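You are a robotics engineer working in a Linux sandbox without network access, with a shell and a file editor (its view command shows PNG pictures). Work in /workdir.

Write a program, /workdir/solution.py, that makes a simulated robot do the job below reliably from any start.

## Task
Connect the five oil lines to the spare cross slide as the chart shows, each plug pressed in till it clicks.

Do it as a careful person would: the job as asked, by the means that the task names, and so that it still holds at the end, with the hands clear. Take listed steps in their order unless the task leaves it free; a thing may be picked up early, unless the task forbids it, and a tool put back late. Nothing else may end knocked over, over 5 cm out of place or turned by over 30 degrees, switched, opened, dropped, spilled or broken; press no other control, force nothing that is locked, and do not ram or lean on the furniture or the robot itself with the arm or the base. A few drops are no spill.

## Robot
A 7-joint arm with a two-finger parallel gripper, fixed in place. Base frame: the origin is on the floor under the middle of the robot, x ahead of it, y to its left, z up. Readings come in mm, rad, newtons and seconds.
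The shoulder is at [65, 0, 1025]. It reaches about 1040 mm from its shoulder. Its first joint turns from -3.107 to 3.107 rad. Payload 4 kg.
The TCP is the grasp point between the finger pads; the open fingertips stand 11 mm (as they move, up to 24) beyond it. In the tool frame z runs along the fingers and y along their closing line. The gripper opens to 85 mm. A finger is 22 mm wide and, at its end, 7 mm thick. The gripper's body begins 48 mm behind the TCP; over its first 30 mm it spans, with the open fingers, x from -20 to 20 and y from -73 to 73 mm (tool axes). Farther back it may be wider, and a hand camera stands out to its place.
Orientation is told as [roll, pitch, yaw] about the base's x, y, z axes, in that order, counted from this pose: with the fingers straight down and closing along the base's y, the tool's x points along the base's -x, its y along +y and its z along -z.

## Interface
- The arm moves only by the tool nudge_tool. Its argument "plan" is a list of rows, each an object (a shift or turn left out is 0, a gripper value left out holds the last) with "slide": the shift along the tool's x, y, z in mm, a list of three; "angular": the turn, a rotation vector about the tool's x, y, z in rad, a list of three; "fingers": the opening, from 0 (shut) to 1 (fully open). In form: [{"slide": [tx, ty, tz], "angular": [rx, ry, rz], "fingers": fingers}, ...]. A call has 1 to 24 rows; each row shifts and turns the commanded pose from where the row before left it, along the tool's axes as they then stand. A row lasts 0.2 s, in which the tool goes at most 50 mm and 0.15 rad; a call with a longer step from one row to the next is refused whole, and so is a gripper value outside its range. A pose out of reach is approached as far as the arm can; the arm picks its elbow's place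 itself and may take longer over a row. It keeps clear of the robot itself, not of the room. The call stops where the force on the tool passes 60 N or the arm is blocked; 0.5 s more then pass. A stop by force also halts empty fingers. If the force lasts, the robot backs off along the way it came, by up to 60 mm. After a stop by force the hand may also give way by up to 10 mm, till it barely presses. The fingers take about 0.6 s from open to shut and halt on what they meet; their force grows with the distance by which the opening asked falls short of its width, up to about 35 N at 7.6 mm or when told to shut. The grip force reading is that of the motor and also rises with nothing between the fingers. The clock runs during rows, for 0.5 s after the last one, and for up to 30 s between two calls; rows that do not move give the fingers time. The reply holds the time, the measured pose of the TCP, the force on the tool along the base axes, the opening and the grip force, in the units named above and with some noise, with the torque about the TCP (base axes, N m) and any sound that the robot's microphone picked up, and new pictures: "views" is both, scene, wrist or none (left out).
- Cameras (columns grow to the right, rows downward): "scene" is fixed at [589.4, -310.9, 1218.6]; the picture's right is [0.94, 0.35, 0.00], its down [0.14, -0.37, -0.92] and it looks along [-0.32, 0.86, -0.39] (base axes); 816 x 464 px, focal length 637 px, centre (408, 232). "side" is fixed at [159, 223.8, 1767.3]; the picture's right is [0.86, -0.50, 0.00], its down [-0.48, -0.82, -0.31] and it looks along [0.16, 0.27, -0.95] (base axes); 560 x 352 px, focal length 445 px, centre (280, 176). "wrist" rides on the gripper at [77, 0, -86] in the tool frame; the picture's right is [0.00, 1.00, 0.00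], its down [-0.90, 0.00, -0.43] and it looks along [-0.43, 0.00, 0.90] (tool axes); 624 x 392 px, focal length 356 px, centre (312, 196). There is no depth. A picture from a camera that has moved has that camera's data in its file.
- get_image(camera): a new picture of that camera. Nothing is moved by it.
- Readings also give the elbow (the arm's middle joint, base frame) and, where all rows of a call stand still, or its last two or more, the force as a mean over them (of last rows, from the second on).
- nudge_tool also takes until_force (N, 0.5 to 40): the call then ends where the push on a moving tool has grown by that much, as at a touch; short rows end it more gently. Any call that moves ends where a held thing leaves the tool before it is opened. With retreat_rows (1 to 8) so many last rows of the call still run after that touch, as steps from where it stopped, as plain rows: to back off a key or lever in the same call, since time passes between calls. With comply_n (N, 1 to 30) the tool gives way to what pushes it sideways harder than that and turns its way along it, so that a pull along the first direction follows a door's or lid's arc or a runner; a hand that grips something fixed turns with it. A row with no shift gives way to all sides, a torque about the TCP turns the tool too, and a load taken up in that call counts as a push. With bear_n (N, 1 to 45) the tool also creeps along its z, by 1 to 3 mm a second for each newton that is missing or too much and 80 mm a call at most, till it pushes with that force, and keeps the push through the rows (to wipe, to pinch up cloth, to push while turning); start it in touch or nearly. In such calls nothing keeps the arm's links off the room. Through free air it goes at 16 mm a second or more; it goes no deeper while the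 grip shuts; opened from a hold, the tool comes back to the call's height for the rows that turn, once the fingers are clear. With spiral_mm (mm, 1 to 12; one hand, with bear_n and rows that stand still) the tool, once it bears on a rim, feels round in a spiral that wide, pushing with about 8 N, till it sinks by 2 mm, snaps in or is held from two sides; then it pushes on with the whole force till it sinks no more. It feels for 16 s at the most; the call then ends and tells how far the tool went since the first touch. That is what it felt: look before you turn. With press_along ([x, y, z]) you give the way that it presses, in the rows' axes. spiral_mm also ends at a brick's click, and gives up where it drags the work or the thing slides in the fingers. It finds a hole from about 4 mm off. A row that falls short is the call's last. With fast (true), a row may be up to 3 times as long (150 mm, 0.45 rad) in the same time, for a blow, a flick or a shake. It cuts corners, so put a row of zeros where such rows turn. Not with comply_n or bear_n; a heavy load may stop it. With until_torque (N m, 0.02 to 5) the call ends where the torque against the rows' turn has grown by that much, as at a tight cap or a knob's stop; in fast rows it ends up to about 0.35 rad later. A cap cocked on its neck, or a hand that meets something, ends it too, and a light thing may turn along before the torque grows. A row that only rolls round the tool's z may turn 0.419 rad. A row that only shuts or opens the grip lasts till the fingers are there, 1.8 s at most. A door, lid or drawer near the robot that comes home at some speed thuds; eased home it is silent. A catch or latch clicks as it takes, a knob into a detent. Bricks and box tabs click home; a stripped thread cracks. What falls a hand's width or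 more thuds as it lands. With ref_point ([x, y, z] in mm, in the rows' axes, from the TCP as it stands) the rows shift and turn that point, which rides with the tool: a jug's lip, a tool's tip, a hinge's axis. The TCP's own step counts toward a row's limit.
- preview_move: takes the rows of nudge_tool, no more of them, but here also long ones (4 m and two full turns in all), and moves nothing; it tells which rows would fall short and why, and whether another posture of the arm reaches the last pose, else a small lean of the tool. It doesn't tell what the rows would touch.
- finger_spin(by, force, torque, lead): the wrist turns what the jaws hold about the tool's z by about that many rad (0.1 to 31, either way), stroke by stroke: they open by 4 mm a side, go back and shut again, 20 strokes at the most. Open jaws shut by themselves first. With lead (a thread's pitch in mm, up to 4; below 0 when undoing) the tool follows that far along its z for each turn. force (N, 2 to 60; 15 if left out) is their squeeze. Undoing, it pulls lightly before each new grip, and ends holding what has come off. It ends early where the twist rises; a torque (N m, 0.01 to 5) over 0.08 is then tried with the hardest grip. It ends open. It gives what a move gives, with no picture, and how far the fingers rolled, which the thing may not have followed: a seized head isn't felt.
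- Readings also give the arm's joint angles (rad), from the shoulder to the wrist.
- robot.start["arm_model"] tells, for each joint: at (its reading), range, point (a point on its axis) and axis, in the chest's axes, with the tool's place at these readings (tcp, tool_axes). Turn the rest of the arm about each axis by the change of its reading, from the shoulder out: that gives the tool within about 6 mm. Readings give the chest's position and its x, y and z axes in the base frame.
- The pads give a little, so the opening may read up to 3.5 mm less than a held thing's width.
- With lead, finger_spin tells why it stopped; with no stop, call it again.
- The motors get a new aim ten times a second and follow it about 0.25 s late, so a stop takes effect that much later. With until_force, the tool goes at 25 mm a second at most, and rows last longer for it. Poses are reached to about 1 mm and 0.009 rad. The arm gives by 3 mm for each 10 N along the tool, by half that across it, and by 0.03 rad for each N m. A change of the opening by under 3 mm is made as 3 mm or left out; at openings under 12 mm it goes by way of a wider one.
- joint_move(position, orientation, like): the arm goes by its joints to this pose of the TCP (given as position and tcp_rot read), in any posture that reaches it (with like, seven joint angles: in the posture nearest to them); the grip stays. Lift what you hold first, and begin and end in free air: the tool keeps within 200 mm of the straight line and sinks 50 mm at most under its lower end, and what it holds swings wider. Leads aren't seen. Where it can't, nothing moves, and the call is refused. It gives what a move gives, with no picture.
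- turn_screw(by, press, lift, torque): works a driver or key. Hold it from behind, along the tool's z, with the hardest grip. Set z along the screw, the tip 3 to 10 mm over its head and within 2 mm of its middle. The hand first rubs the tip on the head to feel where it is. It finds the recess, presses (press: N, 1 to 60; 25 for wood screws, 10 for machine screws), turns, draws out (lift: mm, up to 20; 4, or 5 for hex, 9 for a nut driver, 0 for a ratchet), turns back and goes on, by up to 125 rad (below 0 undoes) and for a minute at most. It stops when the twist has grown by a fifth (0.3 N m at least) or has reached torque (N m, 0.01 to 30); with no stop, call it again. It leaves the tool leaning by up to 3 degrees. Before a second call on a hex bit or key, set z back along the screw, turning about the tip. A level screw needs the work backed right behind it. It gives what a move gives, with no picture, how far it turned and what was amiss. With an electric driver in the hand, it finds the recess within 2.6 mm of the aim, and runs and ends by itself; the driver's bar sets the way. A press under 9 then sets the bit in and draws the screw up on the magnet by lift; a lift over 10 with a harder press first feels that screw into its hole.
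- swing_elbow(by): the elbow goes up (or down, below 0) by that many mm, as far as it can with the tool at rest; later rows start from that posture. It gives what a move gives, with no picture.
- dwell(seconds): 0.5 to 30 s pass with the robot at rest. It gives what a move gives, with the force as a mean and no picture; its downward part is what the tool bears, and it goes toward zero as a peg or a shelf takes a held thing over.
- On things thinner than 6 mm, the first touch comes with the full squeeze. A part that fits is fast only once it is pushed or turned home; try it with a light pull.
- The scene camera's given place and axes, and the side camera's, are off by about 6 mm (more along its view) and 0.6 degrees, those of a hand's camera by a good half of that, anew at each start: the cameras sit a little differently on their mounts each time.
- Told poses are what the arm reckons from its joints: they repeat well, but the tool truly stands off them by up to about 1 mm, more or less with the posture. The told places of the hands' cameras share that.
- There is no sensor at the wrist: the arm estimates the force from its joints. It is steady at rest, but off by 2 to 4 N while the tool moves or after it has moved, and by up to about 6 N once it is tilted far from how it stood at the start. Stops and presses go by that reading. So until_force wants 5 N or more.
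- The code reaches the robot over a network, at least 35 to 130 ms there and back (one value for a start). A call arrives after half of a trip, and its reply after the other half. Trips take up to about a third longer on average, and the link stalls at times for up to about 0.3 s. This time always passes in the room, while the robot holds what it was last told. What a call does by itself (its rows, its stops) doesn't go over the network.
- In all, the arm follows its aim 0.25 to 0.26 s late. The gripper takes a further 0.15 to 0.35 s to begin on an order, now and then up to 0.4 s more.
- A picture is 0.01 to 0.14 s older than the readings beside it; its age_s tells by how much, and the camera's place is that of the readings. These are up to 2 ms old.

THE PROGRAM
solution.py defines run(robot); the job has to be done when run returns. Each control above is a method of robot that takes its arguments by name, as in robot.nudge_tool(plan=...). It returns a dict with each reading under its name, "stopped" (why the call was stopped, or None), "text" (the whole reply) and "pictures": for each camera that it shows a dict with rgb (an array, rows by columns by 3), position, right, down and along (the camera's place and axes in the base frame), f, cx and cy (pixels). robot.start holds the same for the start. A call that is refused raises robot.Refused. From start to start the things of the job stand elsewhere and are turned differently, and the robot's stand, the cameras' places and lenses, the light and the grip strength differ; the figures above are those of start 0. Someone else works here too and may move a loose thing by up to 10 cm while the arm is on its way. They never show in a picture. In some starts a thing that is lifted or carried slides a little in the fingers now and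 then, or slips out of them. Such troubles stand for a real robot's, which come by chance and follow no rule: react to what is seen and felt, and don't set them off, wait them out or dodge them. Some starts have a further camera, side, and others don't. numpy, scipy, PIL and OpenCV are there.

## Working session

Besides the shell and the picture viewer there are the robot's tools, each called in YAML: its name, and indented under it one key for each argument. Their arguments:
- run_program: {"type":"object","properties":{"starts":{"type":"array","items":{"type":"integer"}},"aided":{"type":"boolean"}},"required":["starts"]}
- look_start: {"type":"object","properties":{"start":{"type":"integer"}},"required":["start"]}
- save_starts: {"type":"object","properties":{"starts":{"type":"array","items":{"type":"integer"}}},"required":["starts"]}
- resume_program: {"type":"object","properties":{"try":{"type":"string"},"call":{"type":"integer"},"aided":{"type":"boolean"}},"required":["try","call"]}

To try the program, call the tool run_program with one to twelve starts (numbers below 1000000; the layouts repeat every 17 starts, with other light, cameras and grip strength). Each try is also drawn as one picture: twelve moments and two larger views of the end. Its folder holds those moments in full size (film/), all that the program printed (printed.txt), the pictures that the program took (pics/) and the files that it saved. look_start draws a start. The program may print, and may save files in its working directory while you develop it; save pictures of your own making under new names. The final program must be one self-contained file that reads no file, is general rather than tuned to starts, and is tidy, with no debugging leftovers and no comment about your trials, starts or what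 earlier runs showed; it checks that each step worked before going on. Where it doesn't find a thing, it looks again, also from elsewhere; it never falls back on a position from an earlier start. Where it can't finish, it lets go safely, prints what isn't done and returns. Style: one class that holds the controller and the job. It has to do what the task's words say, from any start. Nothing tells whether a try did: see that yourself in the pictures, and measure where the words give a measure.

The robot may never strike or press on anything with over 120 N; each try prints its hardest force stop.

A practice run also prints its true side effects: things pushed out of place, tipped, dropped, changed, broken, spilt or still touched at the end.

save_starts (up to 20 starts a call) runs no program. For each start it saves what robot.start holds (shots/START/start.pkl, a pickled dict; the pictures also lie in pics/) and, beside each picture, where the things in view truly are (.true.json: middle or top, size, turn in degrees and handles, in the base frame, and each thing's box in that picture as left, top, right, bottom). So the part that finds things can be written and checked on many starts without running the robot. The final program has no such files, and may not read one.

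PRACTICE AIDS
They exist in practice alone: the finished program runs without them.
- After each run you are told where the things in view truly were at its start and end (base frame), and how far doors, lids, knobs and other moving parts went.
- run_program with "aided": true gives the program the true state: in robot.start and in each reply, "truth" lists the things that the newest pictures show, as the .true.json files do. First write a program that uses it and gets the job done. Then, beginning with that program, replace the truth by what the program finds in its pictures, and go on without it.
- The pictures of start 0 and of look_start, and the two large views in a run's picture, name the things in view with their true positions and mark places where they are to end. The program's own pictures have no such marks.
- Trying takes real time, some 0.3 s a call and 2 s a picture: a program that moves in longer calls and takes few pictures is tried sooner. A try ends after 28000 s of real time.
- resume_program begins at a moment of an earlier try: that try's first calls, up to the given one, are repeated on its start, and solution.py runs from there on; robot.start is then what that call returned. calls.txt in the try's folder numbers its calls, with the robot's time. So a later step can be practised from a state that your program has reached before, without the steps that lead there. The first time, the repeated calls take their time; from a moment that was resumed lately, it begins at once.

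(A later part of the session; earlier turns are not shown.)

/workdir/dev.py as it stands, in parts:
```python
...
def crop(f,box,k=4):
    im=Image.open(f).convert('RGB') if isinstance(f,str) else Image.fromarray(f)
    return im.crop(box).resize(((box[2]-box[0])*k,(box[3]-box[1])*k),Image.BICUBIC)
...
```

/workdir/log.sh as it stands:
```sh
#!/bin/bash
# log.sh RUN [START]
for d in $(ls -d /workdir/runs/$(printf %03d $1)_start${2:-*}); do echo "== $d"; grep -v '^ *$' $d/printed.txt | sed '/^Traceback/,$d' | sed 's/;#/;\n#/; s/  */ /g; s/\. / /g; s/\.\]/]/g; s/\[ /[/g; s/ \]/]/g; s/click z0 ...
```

```bash
cd /workdir && W=240 ./log.sh 35 136 | grep -v '^ swing' | tail -n +28 | head -150
```

```text
# 520 t=798 red->B
 531 saw [200 179 8] h99 d0 s0.83 [161 173 8] h101 d0 s0.81 true [160 174 7] [200 182 7]
 539 pick ok #0 cost 6.0 risk 0.7 ASIDE tilt 65/1 head 0 trail 19 spin -79 top 54 open 18.5
 ! 540 nudge_tool stopped in row 9: the held thing left the tool; the commanded pose is [657.4, 375.8, 793.6] [3.2, 1.0, -0.7] 
# 552 t=874 red->B
 562 saw true [160 174 7] [251 171 7]
 578 saw [250 170 8] h73 d0 s0.85 [160 172 8] h98 d0 s0.84 true [160 174 7] [251 171 7]
 586 pick ok #0 cost 6.9 risk 0.4 ASIDE tilt 85/1 head 0 trail -3 spin -76 top 53 open 18.5
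# 601 t=989 red->B
 611 saw [406 22 8] h-3 d0 s0.89 true [186 157 7] [410 21 7]
 619 pick ok #0 cost 10.5 risk 1.1 tilt 35/1 head 0 trail 180 spin 3 top 463 open 18.5
 tilt 1 rim 0.6 taps 8.1 at [-0.6 0.6] press -4.0 [0 1 17] click z0; eased -0.1 z0; shoulder 2.2 DRAWN z0; ! 688 nudge_tool stopped in row 8: the arm was blocked; the commanded pose is now the m [412.4, 596.3, 842.5] [-2.6, 9.4, 9.7] [0.8 1
 ! 689 nudge_tool stopped in row 3: the force on the tool changed by as much as was aske [411.3, 595.9, 842.7] [-0.1, 4.0, 0.1] 
 ! 690 nudge_tool stopped in row 4: the force on the tool changed by as much as was aske [412.9, 599.1, 842.0] [1.1, 1.0, 0.3] 
# 705 t=1141 red->B
 715 saw true [-282 157 8] [-51 130 61]
 729 saw true [-282 157 8] [-51 130 61]
 741 saw [-51 129 57] h-38 d84 s0.59 true [-282 157 8] [-51 130 61]
 again [0.2 0.3 3.8] 0.75
 749 pick ok #0 cost 14.1 risk 5.1 ASIDE tilt 35/1 head 0 trail 157 spin 167 top 97 open 16.1
 ! 750 nudge_tool stopped in row 16: the arm was blocked; the commanded pose is now the [392.0, 609.9, 819.0] [9.1, -6.6, -2.4] [0.5 1.1 -0.7 1.2 0.1 0.7 -0.8]
# 765 t=1283 red->B
 775 saw true [-283 158 7] [-53 130 63]
 787 saw [-281 157 8] h156 d0 s0.85 true [-283 158 7] [-53 130 63]
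 795 pick ok #0 cost 11.4 risk 1.1 ASIDE PINCH 38 [-248 141 9]>[-410 100 9] tilt 65/-1 head 0 trail 154 spin 0 top 94 open 2.9
 ! 797 nudge_tool stopped in row 5: the force on the tool changed by as much as was aske [222.1, 773.0, 830.4] [2.8, -1.2, -1.3] 
# 812 t=1393 red->B
 822 saw [-296 92 8] h171 d0 s0.90 true [-299 93 8] [-53 130 63]
 830 pick ok #0 cost 11.3 risk 2.9 tilt 35/1 head 0 trail 180 spin -171 top 340 open 18.5
 ! 835 nudge_tool stopped in row 8: the arm was blocked; the commanded pose is now the m [279.1, 763.3, 999.1] [5.2, -3.9, -8.7] [1.5 0.8 0.5 1.1 -0.7 0.6 -1.2]
 ! 837 nudge_tool stopped in row 8: the arm was blocked; the commanded pose is now the m [267.0, 782.9, 938.0] [6.7, -2.5, -5.8] [1.5 0.9 0.5 1 -0.6 0.6 -1.7]
# 857 t=1485 red->B
 867 saw [-295 114 10] h102 d9 s0.86 true [-296 115 8] [-53 130 63]
 again [-0.2 0.2 -0.4] 0.58
 876 pick ok #0 cost 9.1 risk 0.3 tilt 35/-1 head 0 trail 180 spin -102 top 324 open 18.5
 ! 877 nudge_tool stopped in row 6: the held thing left the tool; the commanded pose is [230.0, 734.7, 851.6] [0.4, 1.6, -2.2] 
# 892 t=1553 red->B
 902 saw [-290 108 9] h105 d9 s0.87 true [-291 109 8] [-53 130 63]
 911 pick ok #0 cost 10.8 risk 1.7 tilt 35/1 head 0 trail 180 spin -105 top 324 open 18.5
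 ! 913 nudge_tool stopped in row 16: the arm was blocked; the commanded pose is now the [271.7, 724.3, 1024.3] [6.3, -2.9, -9.4] [0.8 0.9 -1 1.2 1.2 0.8 -2.3]
# 932 t=1634 red->B
 942 saw [-288 106 8] h97 d0 s0.90 true [-289 108 7] [-52 129 63]
 950 pick ok #0 cost 13.8 risk 0.2 ASIDE PINCH 131 [-184 87 29]>[-330 20 9] tilt 65/-1 head 0 trail 164 spin -5 top 186 open 2.9
 ! 952 nudge_tool stopped in row 4: the force on the tool changed by as much as was aske [260.0, 667.2, 882.3] [6.2, -0.8, -2.0] 
# 965 t=1715 red->B
 975 saw true [-242 101 7] [-52 129 63]
 987 saw [-243 99 8] h66 d0 s0.89 true [-242 101 7] [-52 129 63]
 997 pick ok #0 cost 11.6 risk 3.3 tilt 35/1 head 0 trail 180 spin -66 top 330 open 18.7
 ! 1000 nudge_tool stopped in row 14: the arm was blocked; the commanded pose is now the [269.7, 746.5, 996.5] [4.6, -3.8, -7.4] [1.1 0.8 -0.4 1.1 0.5 0.7 -2.3]
 ! 1001 nudge_tool stopped in row 8: the arm was blocked; the commanded pose is now the m [260.9, 741.9, 995.3] [5.7, -3.4, -5.7] [1.1 0.8 -0.4 1.1 0.5 0.7 -2.2]
# 1021 t=1839 blue->A
 1031 saw [-242 187 8] h81 d-0 s0.88 [-205 176 8] h79 d0 s0.86 true [-241 188 7] [-205 178 7]
 1040 pick ok #0 cost 5.2 risk 0.9 tilt 45/1 head -60 trail 165 spin -141 top 294 open 18.5
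 tilt 0 rim 0.2 taps 5.1 at [-0.9 -0.1] press -1.3 [-2 -2 21] z3; eased -0.1 z3; shoulder 5.1 press 5.5 [-3 -5 36] click z-1; eased 0.2 z-1; press 5.5 [-0 -4 21] z-1; eased 0.1 z-1; again 0.9; left z0
# 1156 t=2001 blue->2
 1166 saw [-297 134 8] h144 d-0 s0.85 true [-94 79 60] [-299 135 7]
 1175 pick ok #0 cost 4.7 risk 0.5 tilt 65/1 head -120 trail 126 spin 96 top 139 open 18.5
 tilt 1 rim -0.1 taps 7.1 at [-0.3 -1.2] press 3.5 [-2 0 21] click z0; eased 0.0 z0; left z0
# 1233 t=2104 red->1
 1244 saw [-253 173 8] h24 d0 s0.92 true [-250 174 8] [-52 129 64]
 1252 pick ok #0 cost 8.8 risk 1.2 ASIDE PINCH 0 [-253 173 8]>[-410 100 9] tilt 45/1 head 0 trail 165 spin 89 top 54 open 17.3
 ! 1255 nudge_tool stopped in row 4: the force on the tool changed by as much as was aske [211.2, 792.5, 791.2] [5.4, -3.8, 0.7] 
# 1271 t=2178 red->1
 1281 saw true [-255 185 7] [-53 130 65]
 1293 saw [-256 182 8] h67 d0 s0.87 true [-255 185 7] [-53 130 65]
 again [0.3 0.2 0] 0.55
 1304 pick ok #0 cost 8.0 risk 0.6 tilt 45/-1 head 0 trail 165 spin -67 top 303 open 18.5
 ! 1308 nudge_tool stopped in row 8: the arm was blocked; the commanded pose is now the m [225.6, 729.4, 932.3] [7.4, -3.6, -2.9] [1.4 1 -0 0.6 0 1.3 0.8]
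 ! 1309 nudge_tool stopped in row 8: the arm was blocked; the commanded pose is now the m [228.5, 731.8, 937.4] [7.2, -4.2, -7.0] [1.3 0.9 -0 0.8 0 1.1 0.8]
# 1327 t=2282 red->1
 1337 saw [-263 178 8] h23 d0 s0.83 true [-261 179 8] [-53 129 66]
 1345 pick ok #0 cost 8.4 risk 0.1 ASIDE PINCH 102 [-226 135 21]>[-410 20 9] tilt 45/1 head 0 trail 172 spin 13 top 156 open 2.4
 ! 1347 nudge_tool stopped in row 2: the force on the tool changed by as much as was aske [256.1, 723.3, 854.4] [4.7, -2.3, -1.4] 
# 1358 t=2353 red->1
 1368 saw true [-248 144 7] [-53 129 66]
 1380 saw [-250 143 8] h7 d-0 s0.83 true [-248 144 7] [-53 129 66]
 1388 pick ok #0 cost 9.7 risk 0.3 ASIDE PINCH 102 [-223 97 26]>[-330 20 9] tilt 45/1 head 0 trail 175 spin 25 top 157 open 2.4
 ! 1390 nudge_tool stopped in row 3: the force on the tool changed by as much as was aske [237.9, 690.4, 878.2] [5.9, -1.6, -3.3] 
# 1401 t=2443 red->1
 1411 saw true [-239 115 7] [-53 129 67]
 1423 saw [-242 115 8] h5 d0 s0.84 true [-239 115 7] [-53 129 67]
 1431 pick ok #0 cost 11.9 risk 0.8 ASIDE PINCH 133 [-190 69 43]>[-330 100 9] tilt 65/1 head 0 trail 127 spin -87 top 188 open 2.9
 ! 1433 nudge_tool stopped in row 4: the force on the tool changed by as much as was aske [257.5, 673.8, 884.9] [2.9, -2.2, -4.1] 
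# 1444 t=2529 red->1
 1454 saw [-204 132 11] h-46 d-17 s0.63 true [-200 131 7] [-53 129 67]
 1462 pick ok #0 cost 17.0 risk 4.0 ASIDE PINCH 0 [-204 132 11]>[-250 20 9] tilt 125/1 head 0 trail -152 spin -106 top 59 open 0.0
 ! 1463 nudge_tool stopped in row 2: the held thing left the tool; the commanded pose is [312.1, 694.7, 791.7] [1.7, 1.4, -2.3] 
# 1474 t=2583 red->1
 1484 saw [-204 132 8] h-43 d0 s0.84 true [-202 130 7] [-53 129 67]
 1492 pick ok #0 cost 14.9 risk 0.2 ASIDE PINCH 118 [-204 77 41]>[-330 20 9] tilt 45/1 head 0 trail 164 spin 28 top 173 open 2.9
 ! 1493 nudge_tool stopped in row 8: the force on the tool changed by as much as was aske [247.9, 674.3, 873.5] [3.5, -0.8, -2.2] 
# 1504 t=2651 red->1
 1514 saw true [-161 150 7] [-53 129 67]
 1526 saw [-160 153 8] h-121 d0 s0.81 true [-161 150 7] [-53 129 67]
 1536 pick ok #0 cost 16.0 risk 0.5 ASIDE PINCH 151 [-196 121 60]>[-250 100 9] tilt 65/1 head 0 trail 161 spin -4 top 207 open 2.9
 ! 1538 nudge_tool stopped in row 3: the force on the tool changed by as much as was aske [293.3, 686.1, 914.1] [4.6, -1.8, -2.7] 
# 1548 t=2748 red->1
 1559 saw [-166 134 8] h-139 d0 s0.83 true [-168 132 7] [-53 129 68]
 1567 pick ok #0 cost 18.7 risk 1.3 ASIDE PINCH 151 [-201 120 72]>[-330 100 9] tilt 45/1 head 0 trail 148 spin 16 top 205 open 2.9
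 ! 1568 nudge_tool stopped in row 8: the force on the tool changed by as much as was aske [293.2, 698.3, 893.0] [4.2, -1.2, -2.2] 
 ! 1570 nudge_tool pop [284.6, 667.6, 988.5] [2.1, 0.3, -3.2] 
# 1579 t=2828 red->1
 1589 saw true [-159 112 10] [-142 204 8]
 1602 saw [-159 114 11] h-89 d12 s0.87 [-145 205 8] h4 d0 s0.82 true [-159 112 10] [-142 204 8]
 1613 pick ok #0 cost 19.5 risk 1.4 ASIDE PINCH 68 [-184 163 11]>[-410 20 9] tilt 45/1 head 0 trail 172 spin 78 top 151 open 2.9
EMPTY {'1', 'B'} TRUE 1:None B:None 2:0 A:0 3:0 E:0 4:0 D:0 5:0 C:0
# 1665 t=3011 red->B
 1675 saw [-440 22 8] h91 d0 s0.89 [-345 18 11] h-13 d13 s0.87 true [-343 17 10] [-440 25 8]
 1685 pick ok #0 cost 7.8 risk 0.6 tilt 35/1 head 0 trail 180 spin -91 top 334 open 18.0
 tilt 1 rim -0.4 taps 5.1 at [-0.4 0.1] press 3.6 [-3 -2 20] click z0; eased 0.0 z0; left z0
# 1746 t=3128 red->1
 1756 saw [-164 103 8] h-62 d0 s0.84 true [-162 101 7] [-52 129 60]
 1767 pick ok #0 cost 11.1 risk 0.9 ASIDE PINCH 68 [-191 91 15]>[-242 130 9] tilt 65/1 head 0 trail 140 spin 1 top 124 open 2.9
# 1783 t=3208 red->1
 1793 saw [-156 109 8] h-89 d0 s0.88 true [-154 106 7] [-51 130 60]
 1804 pick ok #0 cost 13.8 risk 1.2 ASIDE PINCH 70 [-182 107 16]>[-236 179 9] tilt 65/1 head 0 trail 125 spin -17 top 125 open 2.9
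# 1819 t=3283 red->1
 1829 saw [-156 121 8] h-88 d0 s0.87 true [-154 117 7] [-52 129 60]
 1840 pick ok #0 cost 16.6 risk 1.2 ASIDE PINCH 86 [-185 104 21]>[-236 81 9] tilt 65/1 head 0 trail -165 spin 48 top 141 open 2.9
# 1858 t=3361 red->1
 1869 saw [-151 100 17] h-98 d-3 s0.86 true [-150 97 16] [-51 130 60]
 NO PLAN
# 1877 t=3398 red->1
 1887 saw [-151 100 16] h-98 d-1 s0.90 true [-150 97 16] [-51 130 60]
 1895 pick ok #0 cost 18.9 risk 1.3 ASIDE PINCH 56 [-175 116 22]>[-236 179 9] tilt 45/1 head 0 trail 125 spin 82 top 125 open 2.9
# 1911 t=3486 red->1
 1921 saw [-180 141 8] h-100 d-0 s0.78 true [-181 139 7] [-52 129 60]
 1929 pick ok #0 cost 20.5 risk 2.3 ASIDE PINCH 69 [-191 145 35]>[-242 130 9] tilt 65/1 head 0 trail 140 spin 51 top 132 open 2.9
# 1944 t=3564 red->1
 1954 saw [-193 113 8] h-78 d0 s0.74 true [-191 111 7] [-52 129 60]
 1965 pick ok #0 cost 22.0 risk 0.9 ASIDE PINCH 88 [-195 100 51]>[-197 130 9] tilt 65/-1 head 0 trail 180 spin 16 top 144 open 2.9
# 1980 t=3655 red->1
 1990 saw [-158 106 10] h-87 d-15 s0.87 true [-157 104 11] [-51 130 60]
 1998 pick ok #0 cost 24.5 risk 2.4 ASIDE PINCH 86 [-179 106 48]>[-236 81 9] tilt 65/1 head 0 trail -165 spin 11 top 141 open 2.9
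# 2015 t=3749 red->1
 2025 saw [-161 103 12] h-97 d-28 s0.81 true [-160 100 14] [-52 129 60]
 2033 pick ok #0 cost 26.0 risk 1.3 ASIDE PINCH 137 [-171 84 85]>[-188 166 9] tilt 65/1 head 0 trail 125 spin 29 top 205 open 3.1
# 2049 t=3836 red->1
 2059 saw [-167 140 8] h-61 d-0 s0.83 true [-165 137 7] [-51 130 60]
 NO PLAN
EMPTY {'1'} TRUE 1:None B:0 2:0 A:0 3:0 E:0 4:0 D:0 5:0 C:0
Not done: no plug is pressed home in 1
SEATED 2345ABCDE 3912.9 356
```

```bash
cd /workdir && grep -c . /dev/null; for r in 30 31 32 33 34 35; do W=330 ./log.sh $r | grep -E '^==|pop|blocked' | grep -B1 -E 'pop' | grep -v '^--' | cut -c1-200; done; sed -n 215,232p runs/035_start150/calls.txt | cut -c1-220; ls runs/035_start150/pics | sed -n 1,140p | tr '\n' ' '
```

```text
0
== /workdir/runs/032_start102
 shoulder 9.3 2.9; DRAWN z0; ! 703 nudge_tool pop [405.4, 527.6, 835.7] [-2.3, 0.3, 0.1] 
== /workdir/runs/032_start105
 tilt 1 rim 0.7 taps 7.9 at [0.5 -0.9] press 5.9 [-1 -2 26] z2; eased -0.1 z2; press 7.3 [-4 -1 25] click z2; eased 0.3 z2; shoulder 3.1 4.2; DRAWN z3; ! 782 nudge_tool pop [407.8, 459.5, 843.2] [0.1,
== /workdir/runs/032_start111
 eased 2.0 z3; shoulder 3.7 4.2; DRAWN z3; ! 683 nudge_tool pop [320.1, 346.5, 836.1] [0.8, -3.0, -3.7] 
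== /workdir/runs/033_start111
 tilt 1 rim 1.5 taps 6.7 at [-1.1 0.6] press 4.4 [-0 1 9] click z0; eased 0.0 z0; ! 1289 nudge_tool pop [316.7, 346.7, 850.8] [0.8, -2.6, -3.5] 
 again 4.3; DRAWN z0; ! 1621 nudge_tool pop [350.7, 332.5, 842.5] [0.5, -0.2, -1.0] 
== /workdir/runs/034_start127
 tilt 1 rim 1.0 taps 7.3 at [1.5 -0.6] press 0.1 [-0 0 26] z2; eased 0.0 z2; shoulder 2.1 press 4.4 [-1 -1 40] click z0; eased 0.9 z0; again 1.6; DRAWN z2; ! 401 nudge_tool pop [358.3, 311.2, 835.6] [
 tilt 1 rim 0.7 taps 0.2 0.4 7.2 at [2.9 -0.4] press 6.2 [-0 -2 29] z2; eased -0.1 z2; shoulder 2.9 press 6.6 [-1 -2 42] click z1; eased 0.2 z2; again 2.0; DRAWN z2; ! 523 nudge_tool pop [357.3, 312.5
 ! 1309 nudge_tool stopped in row 8: the arm was blocked; the commanded pose is now the m [228.5, 731.8, 937.4] [7.2, -4.2, -7.0] [1.3 0.9 -0 0.8 0 1.1 0.8]
 ! 1570 nudge_tool pop [284.6, 667.6, 988.5] [2.1, 0.3, -3.2] 
== /workdir/runs/035_start144
 ! 776 nudge_tool pop [332.1, 420.1, 1066.3] [3.3, 5.7, -21.3] 
 ! 237 nudge_tool stopped in row 5: the arm was blocked; the commanded pose is now the m [512.5, 377.6, 858.0] [7.1, 6.9, -10.0] [1 0.8 0.3 1.4 0.2 0.8 -0.1]
 ! 238 joint_move pop the force on the tool passed its limit at 75 N (the readings are from [509.4, 383.3, 883.1] [20.7, 5.0, -18.7] 
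 ! 248 nudge_tool stopped in row 4: the arm was blocked; the commanded pose is now the m [526.4, 351.4, 872.4] [3.3, 3.1, -9.4] [0.7 0.9 0.1 1 -0.1 1.4 -0.1]
 ! 249 joint_move pop the arm was blocked; the commanded pose is now the measured one [530.8, 357.3, 880.9] [-0.5, -0.9, -0.7] [0.6 0.7 0.1 1.4 -0.3 0.9 0.2]
215 335.6 s nudge_tool
216 336.4 s nudge_tool
217 337.2 s nudge_tool
218 337.9 s nudge_tool
219 338.7 s nudge_tool
220 339.4 s nudge_tool
221 340.3 s nudge_tool
222 341.4 s nudge_tool
223 342.2 s nudge_tool
224 342.9 s nudge_tool
225 343.7 s nudge_tool
226 344.4 s nudge_tool
227 345.2 s nudge_tool
228 346.0 s nudge_tool
229 346.7 s nudge_tool
230 347.5 s nudge_tool
231 348.2 s nudge_tool
232 348.3 s get_image
000_scene.json 000_scene.png 000_side.json 000_side.png 000_wrist.json 000_wrist.png 004_wrist.json 004_wrist.png 007_wrist.json 007_wrist.png 010_wrist.json 010_wrist.png 014_wrist.json 014_wrist.png 019_wrist.json 019_wrist.png 022_wrist.json 022_wrist.png 027_wrist.json 027_wrist.png 030_wrist.json 030_wrist.png 034_wrist.json 034_wrist.png 039_wrist.json 039_wrist.png 042_wrist.json 042_wrist.png 047_wrist.json 047_wrist.png 053_wrist.json 053_wrist.png 061_wrist.json 061_wrist.png 075_wrist.json 075_wrist.png 1001_wrist.json 1001_wrist.png 1005_wrist.json 1005_wrist.png 1009_wrist.json 1009_wrist.png 1030_wrist.json 1030_wrist.png 1034_wrist.json 1034_wrist.png 1037_wrist.json 1037_wrist.png 1040_wrist.json 1040_wrist.png 1044_wrist.json 1044_wrist.png 1048_wrist.json 1048_wrist.png 1054_wrist.json 1054_wrist.png 1064_wrist.json 1064_wrist.png 1094_scene.json 1094_scene.png 1096_scene.json 1096_scene.png 1099_scene.json 1099_scene.png 109_scene.json 109_scene.png 1104_wrist.json 1104_wrist.png 1108_wrist.json 1108_wrist.png 1111_wrist.json 1111_wrist.png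 1114_wrist.json 1114_wrist.png 1118_wrist.json 1118_wrist.png 111_scene.json 111_scene.png 1122_wrist.json 1122_wrist.png 1129_wrist.json 1129_wrist.png 1142_wrist.json 1142_wrist.png 114_scene.json 114_scene.png 1173_scene.json 1173_scene.png 1175_scene.json 1175_scene.png 1178_scene.json 1178_scene.png 1183_wrist.json 1183_wrist.png 1187_wrist.json 1187_wrist.png 1190_wrist.json 1190_wrist.png 1194_wrist.json 1194_wrist.png 1198_wrist.json 1198_wrist.png 1201_wrist.json 1201_wrist.png 1205_wrist.json 1205_wrist.png 1209_wrist.json 1209_wrist.png 120_wrist.json 120_wrist.png 1213_wrist.json 1213_wrist.png 1217_wrist.json 1217_wrist.png 1221_wrist.json 1221_wrist.png 1225_wrist.json 1225_wrist.png 1230_wrist.json 1230_wrist.png 1234_wrist.json 1234_wrist.png 1238_wrist.json 1238_wrist.png 1242_wrist.json 1242_wrist.png 1246_wrist.json 1246_wrist.png 1250_wrist.json 1250_wrist.png 1254_wrist.json 1254_wrist.png 1258_wrist.json 1258_wrist.png 125_wrist.json 125_wrist.png 1261_wrist.json 1261_wrist.png 1284_wrist.json 1284_wrist.png 
```

```bash
cd /workdir && ls runs/035_start150/pics/*scene.png | awk -F/ '{print $NF}' | sort -n | tr '\n' ' ' | cut -c1-400; echo; ls runs/035_start144/pics/*scene.png | awk -F/ '{print $NF}' | sort -n | tr '\n' ' '
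```

```text
000_scene.png 109_scene.png 111_scene.png 114_scene.png 179_scene.png 181_scene.png 184_scene.png 266_scene.png 268_scene.png 271_scene.png 355_scene.png 357_scene.png 360_scene.png 434_scene.png 436_scene.png 439_scene.png 511_scene.png 513_scene.png 516_scene.png 807_scene.png 809_scene.png 837_scene.png 839_scene.png 848_scene.png 850_scene.png 859_scene.png 934_scene.png 936_scene.png 962_scen

000_scene.png 128_scene.png 130_scene.png 133_scene.png 192_scene.png 194_scene.png 197_scene.png 276_scene.png 278_scene.png 281_scene.png 354_scene.png 356_scene.png 379_scene.png 381_scene.png 387_scene.png 389_scene.png 398_scene.png 482_scene.png 484_scene.png 487_scene.png 624_scene.png 626_scene.png 643_scene.png 740_scene.png 742_scene.png 745_scene.png 867_scene.png 869_scene.png 872_scene.png 997_scene.png 999_scene.png 1002_scene.png 1068_scene.png 1070_scene.png 1073_scene.png 
```

```bash
cd /workdir && python - <<'EOF'
from PIL import Image
def grid(files,out,box=None,s=1.0):
    ims=[Image.open(f) for f in files]
    if box: ims=[i.crop(box) for i in ims]
    ims=[i.resize((int(i.width*s),int(i.height*s)),Image.LANCZOS) for i in ims]
    w,h=ims[0].size; G=Image.new('RGB',(2*w,h*((len(ims)+1)//2)))
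    for k,i in enumerate(ims): G.paste(i,((k%2)*w,(k//2)*h))
    G.save(out)
grid([f'runs/035_start150/pics/{n}_scene.png' for n in (268,271)]+[f'runs/035_start144/pics/{n}_scene.png' for n in (869,872)],'tmp/a1.png')
EOF
```

```text
(no output)
```

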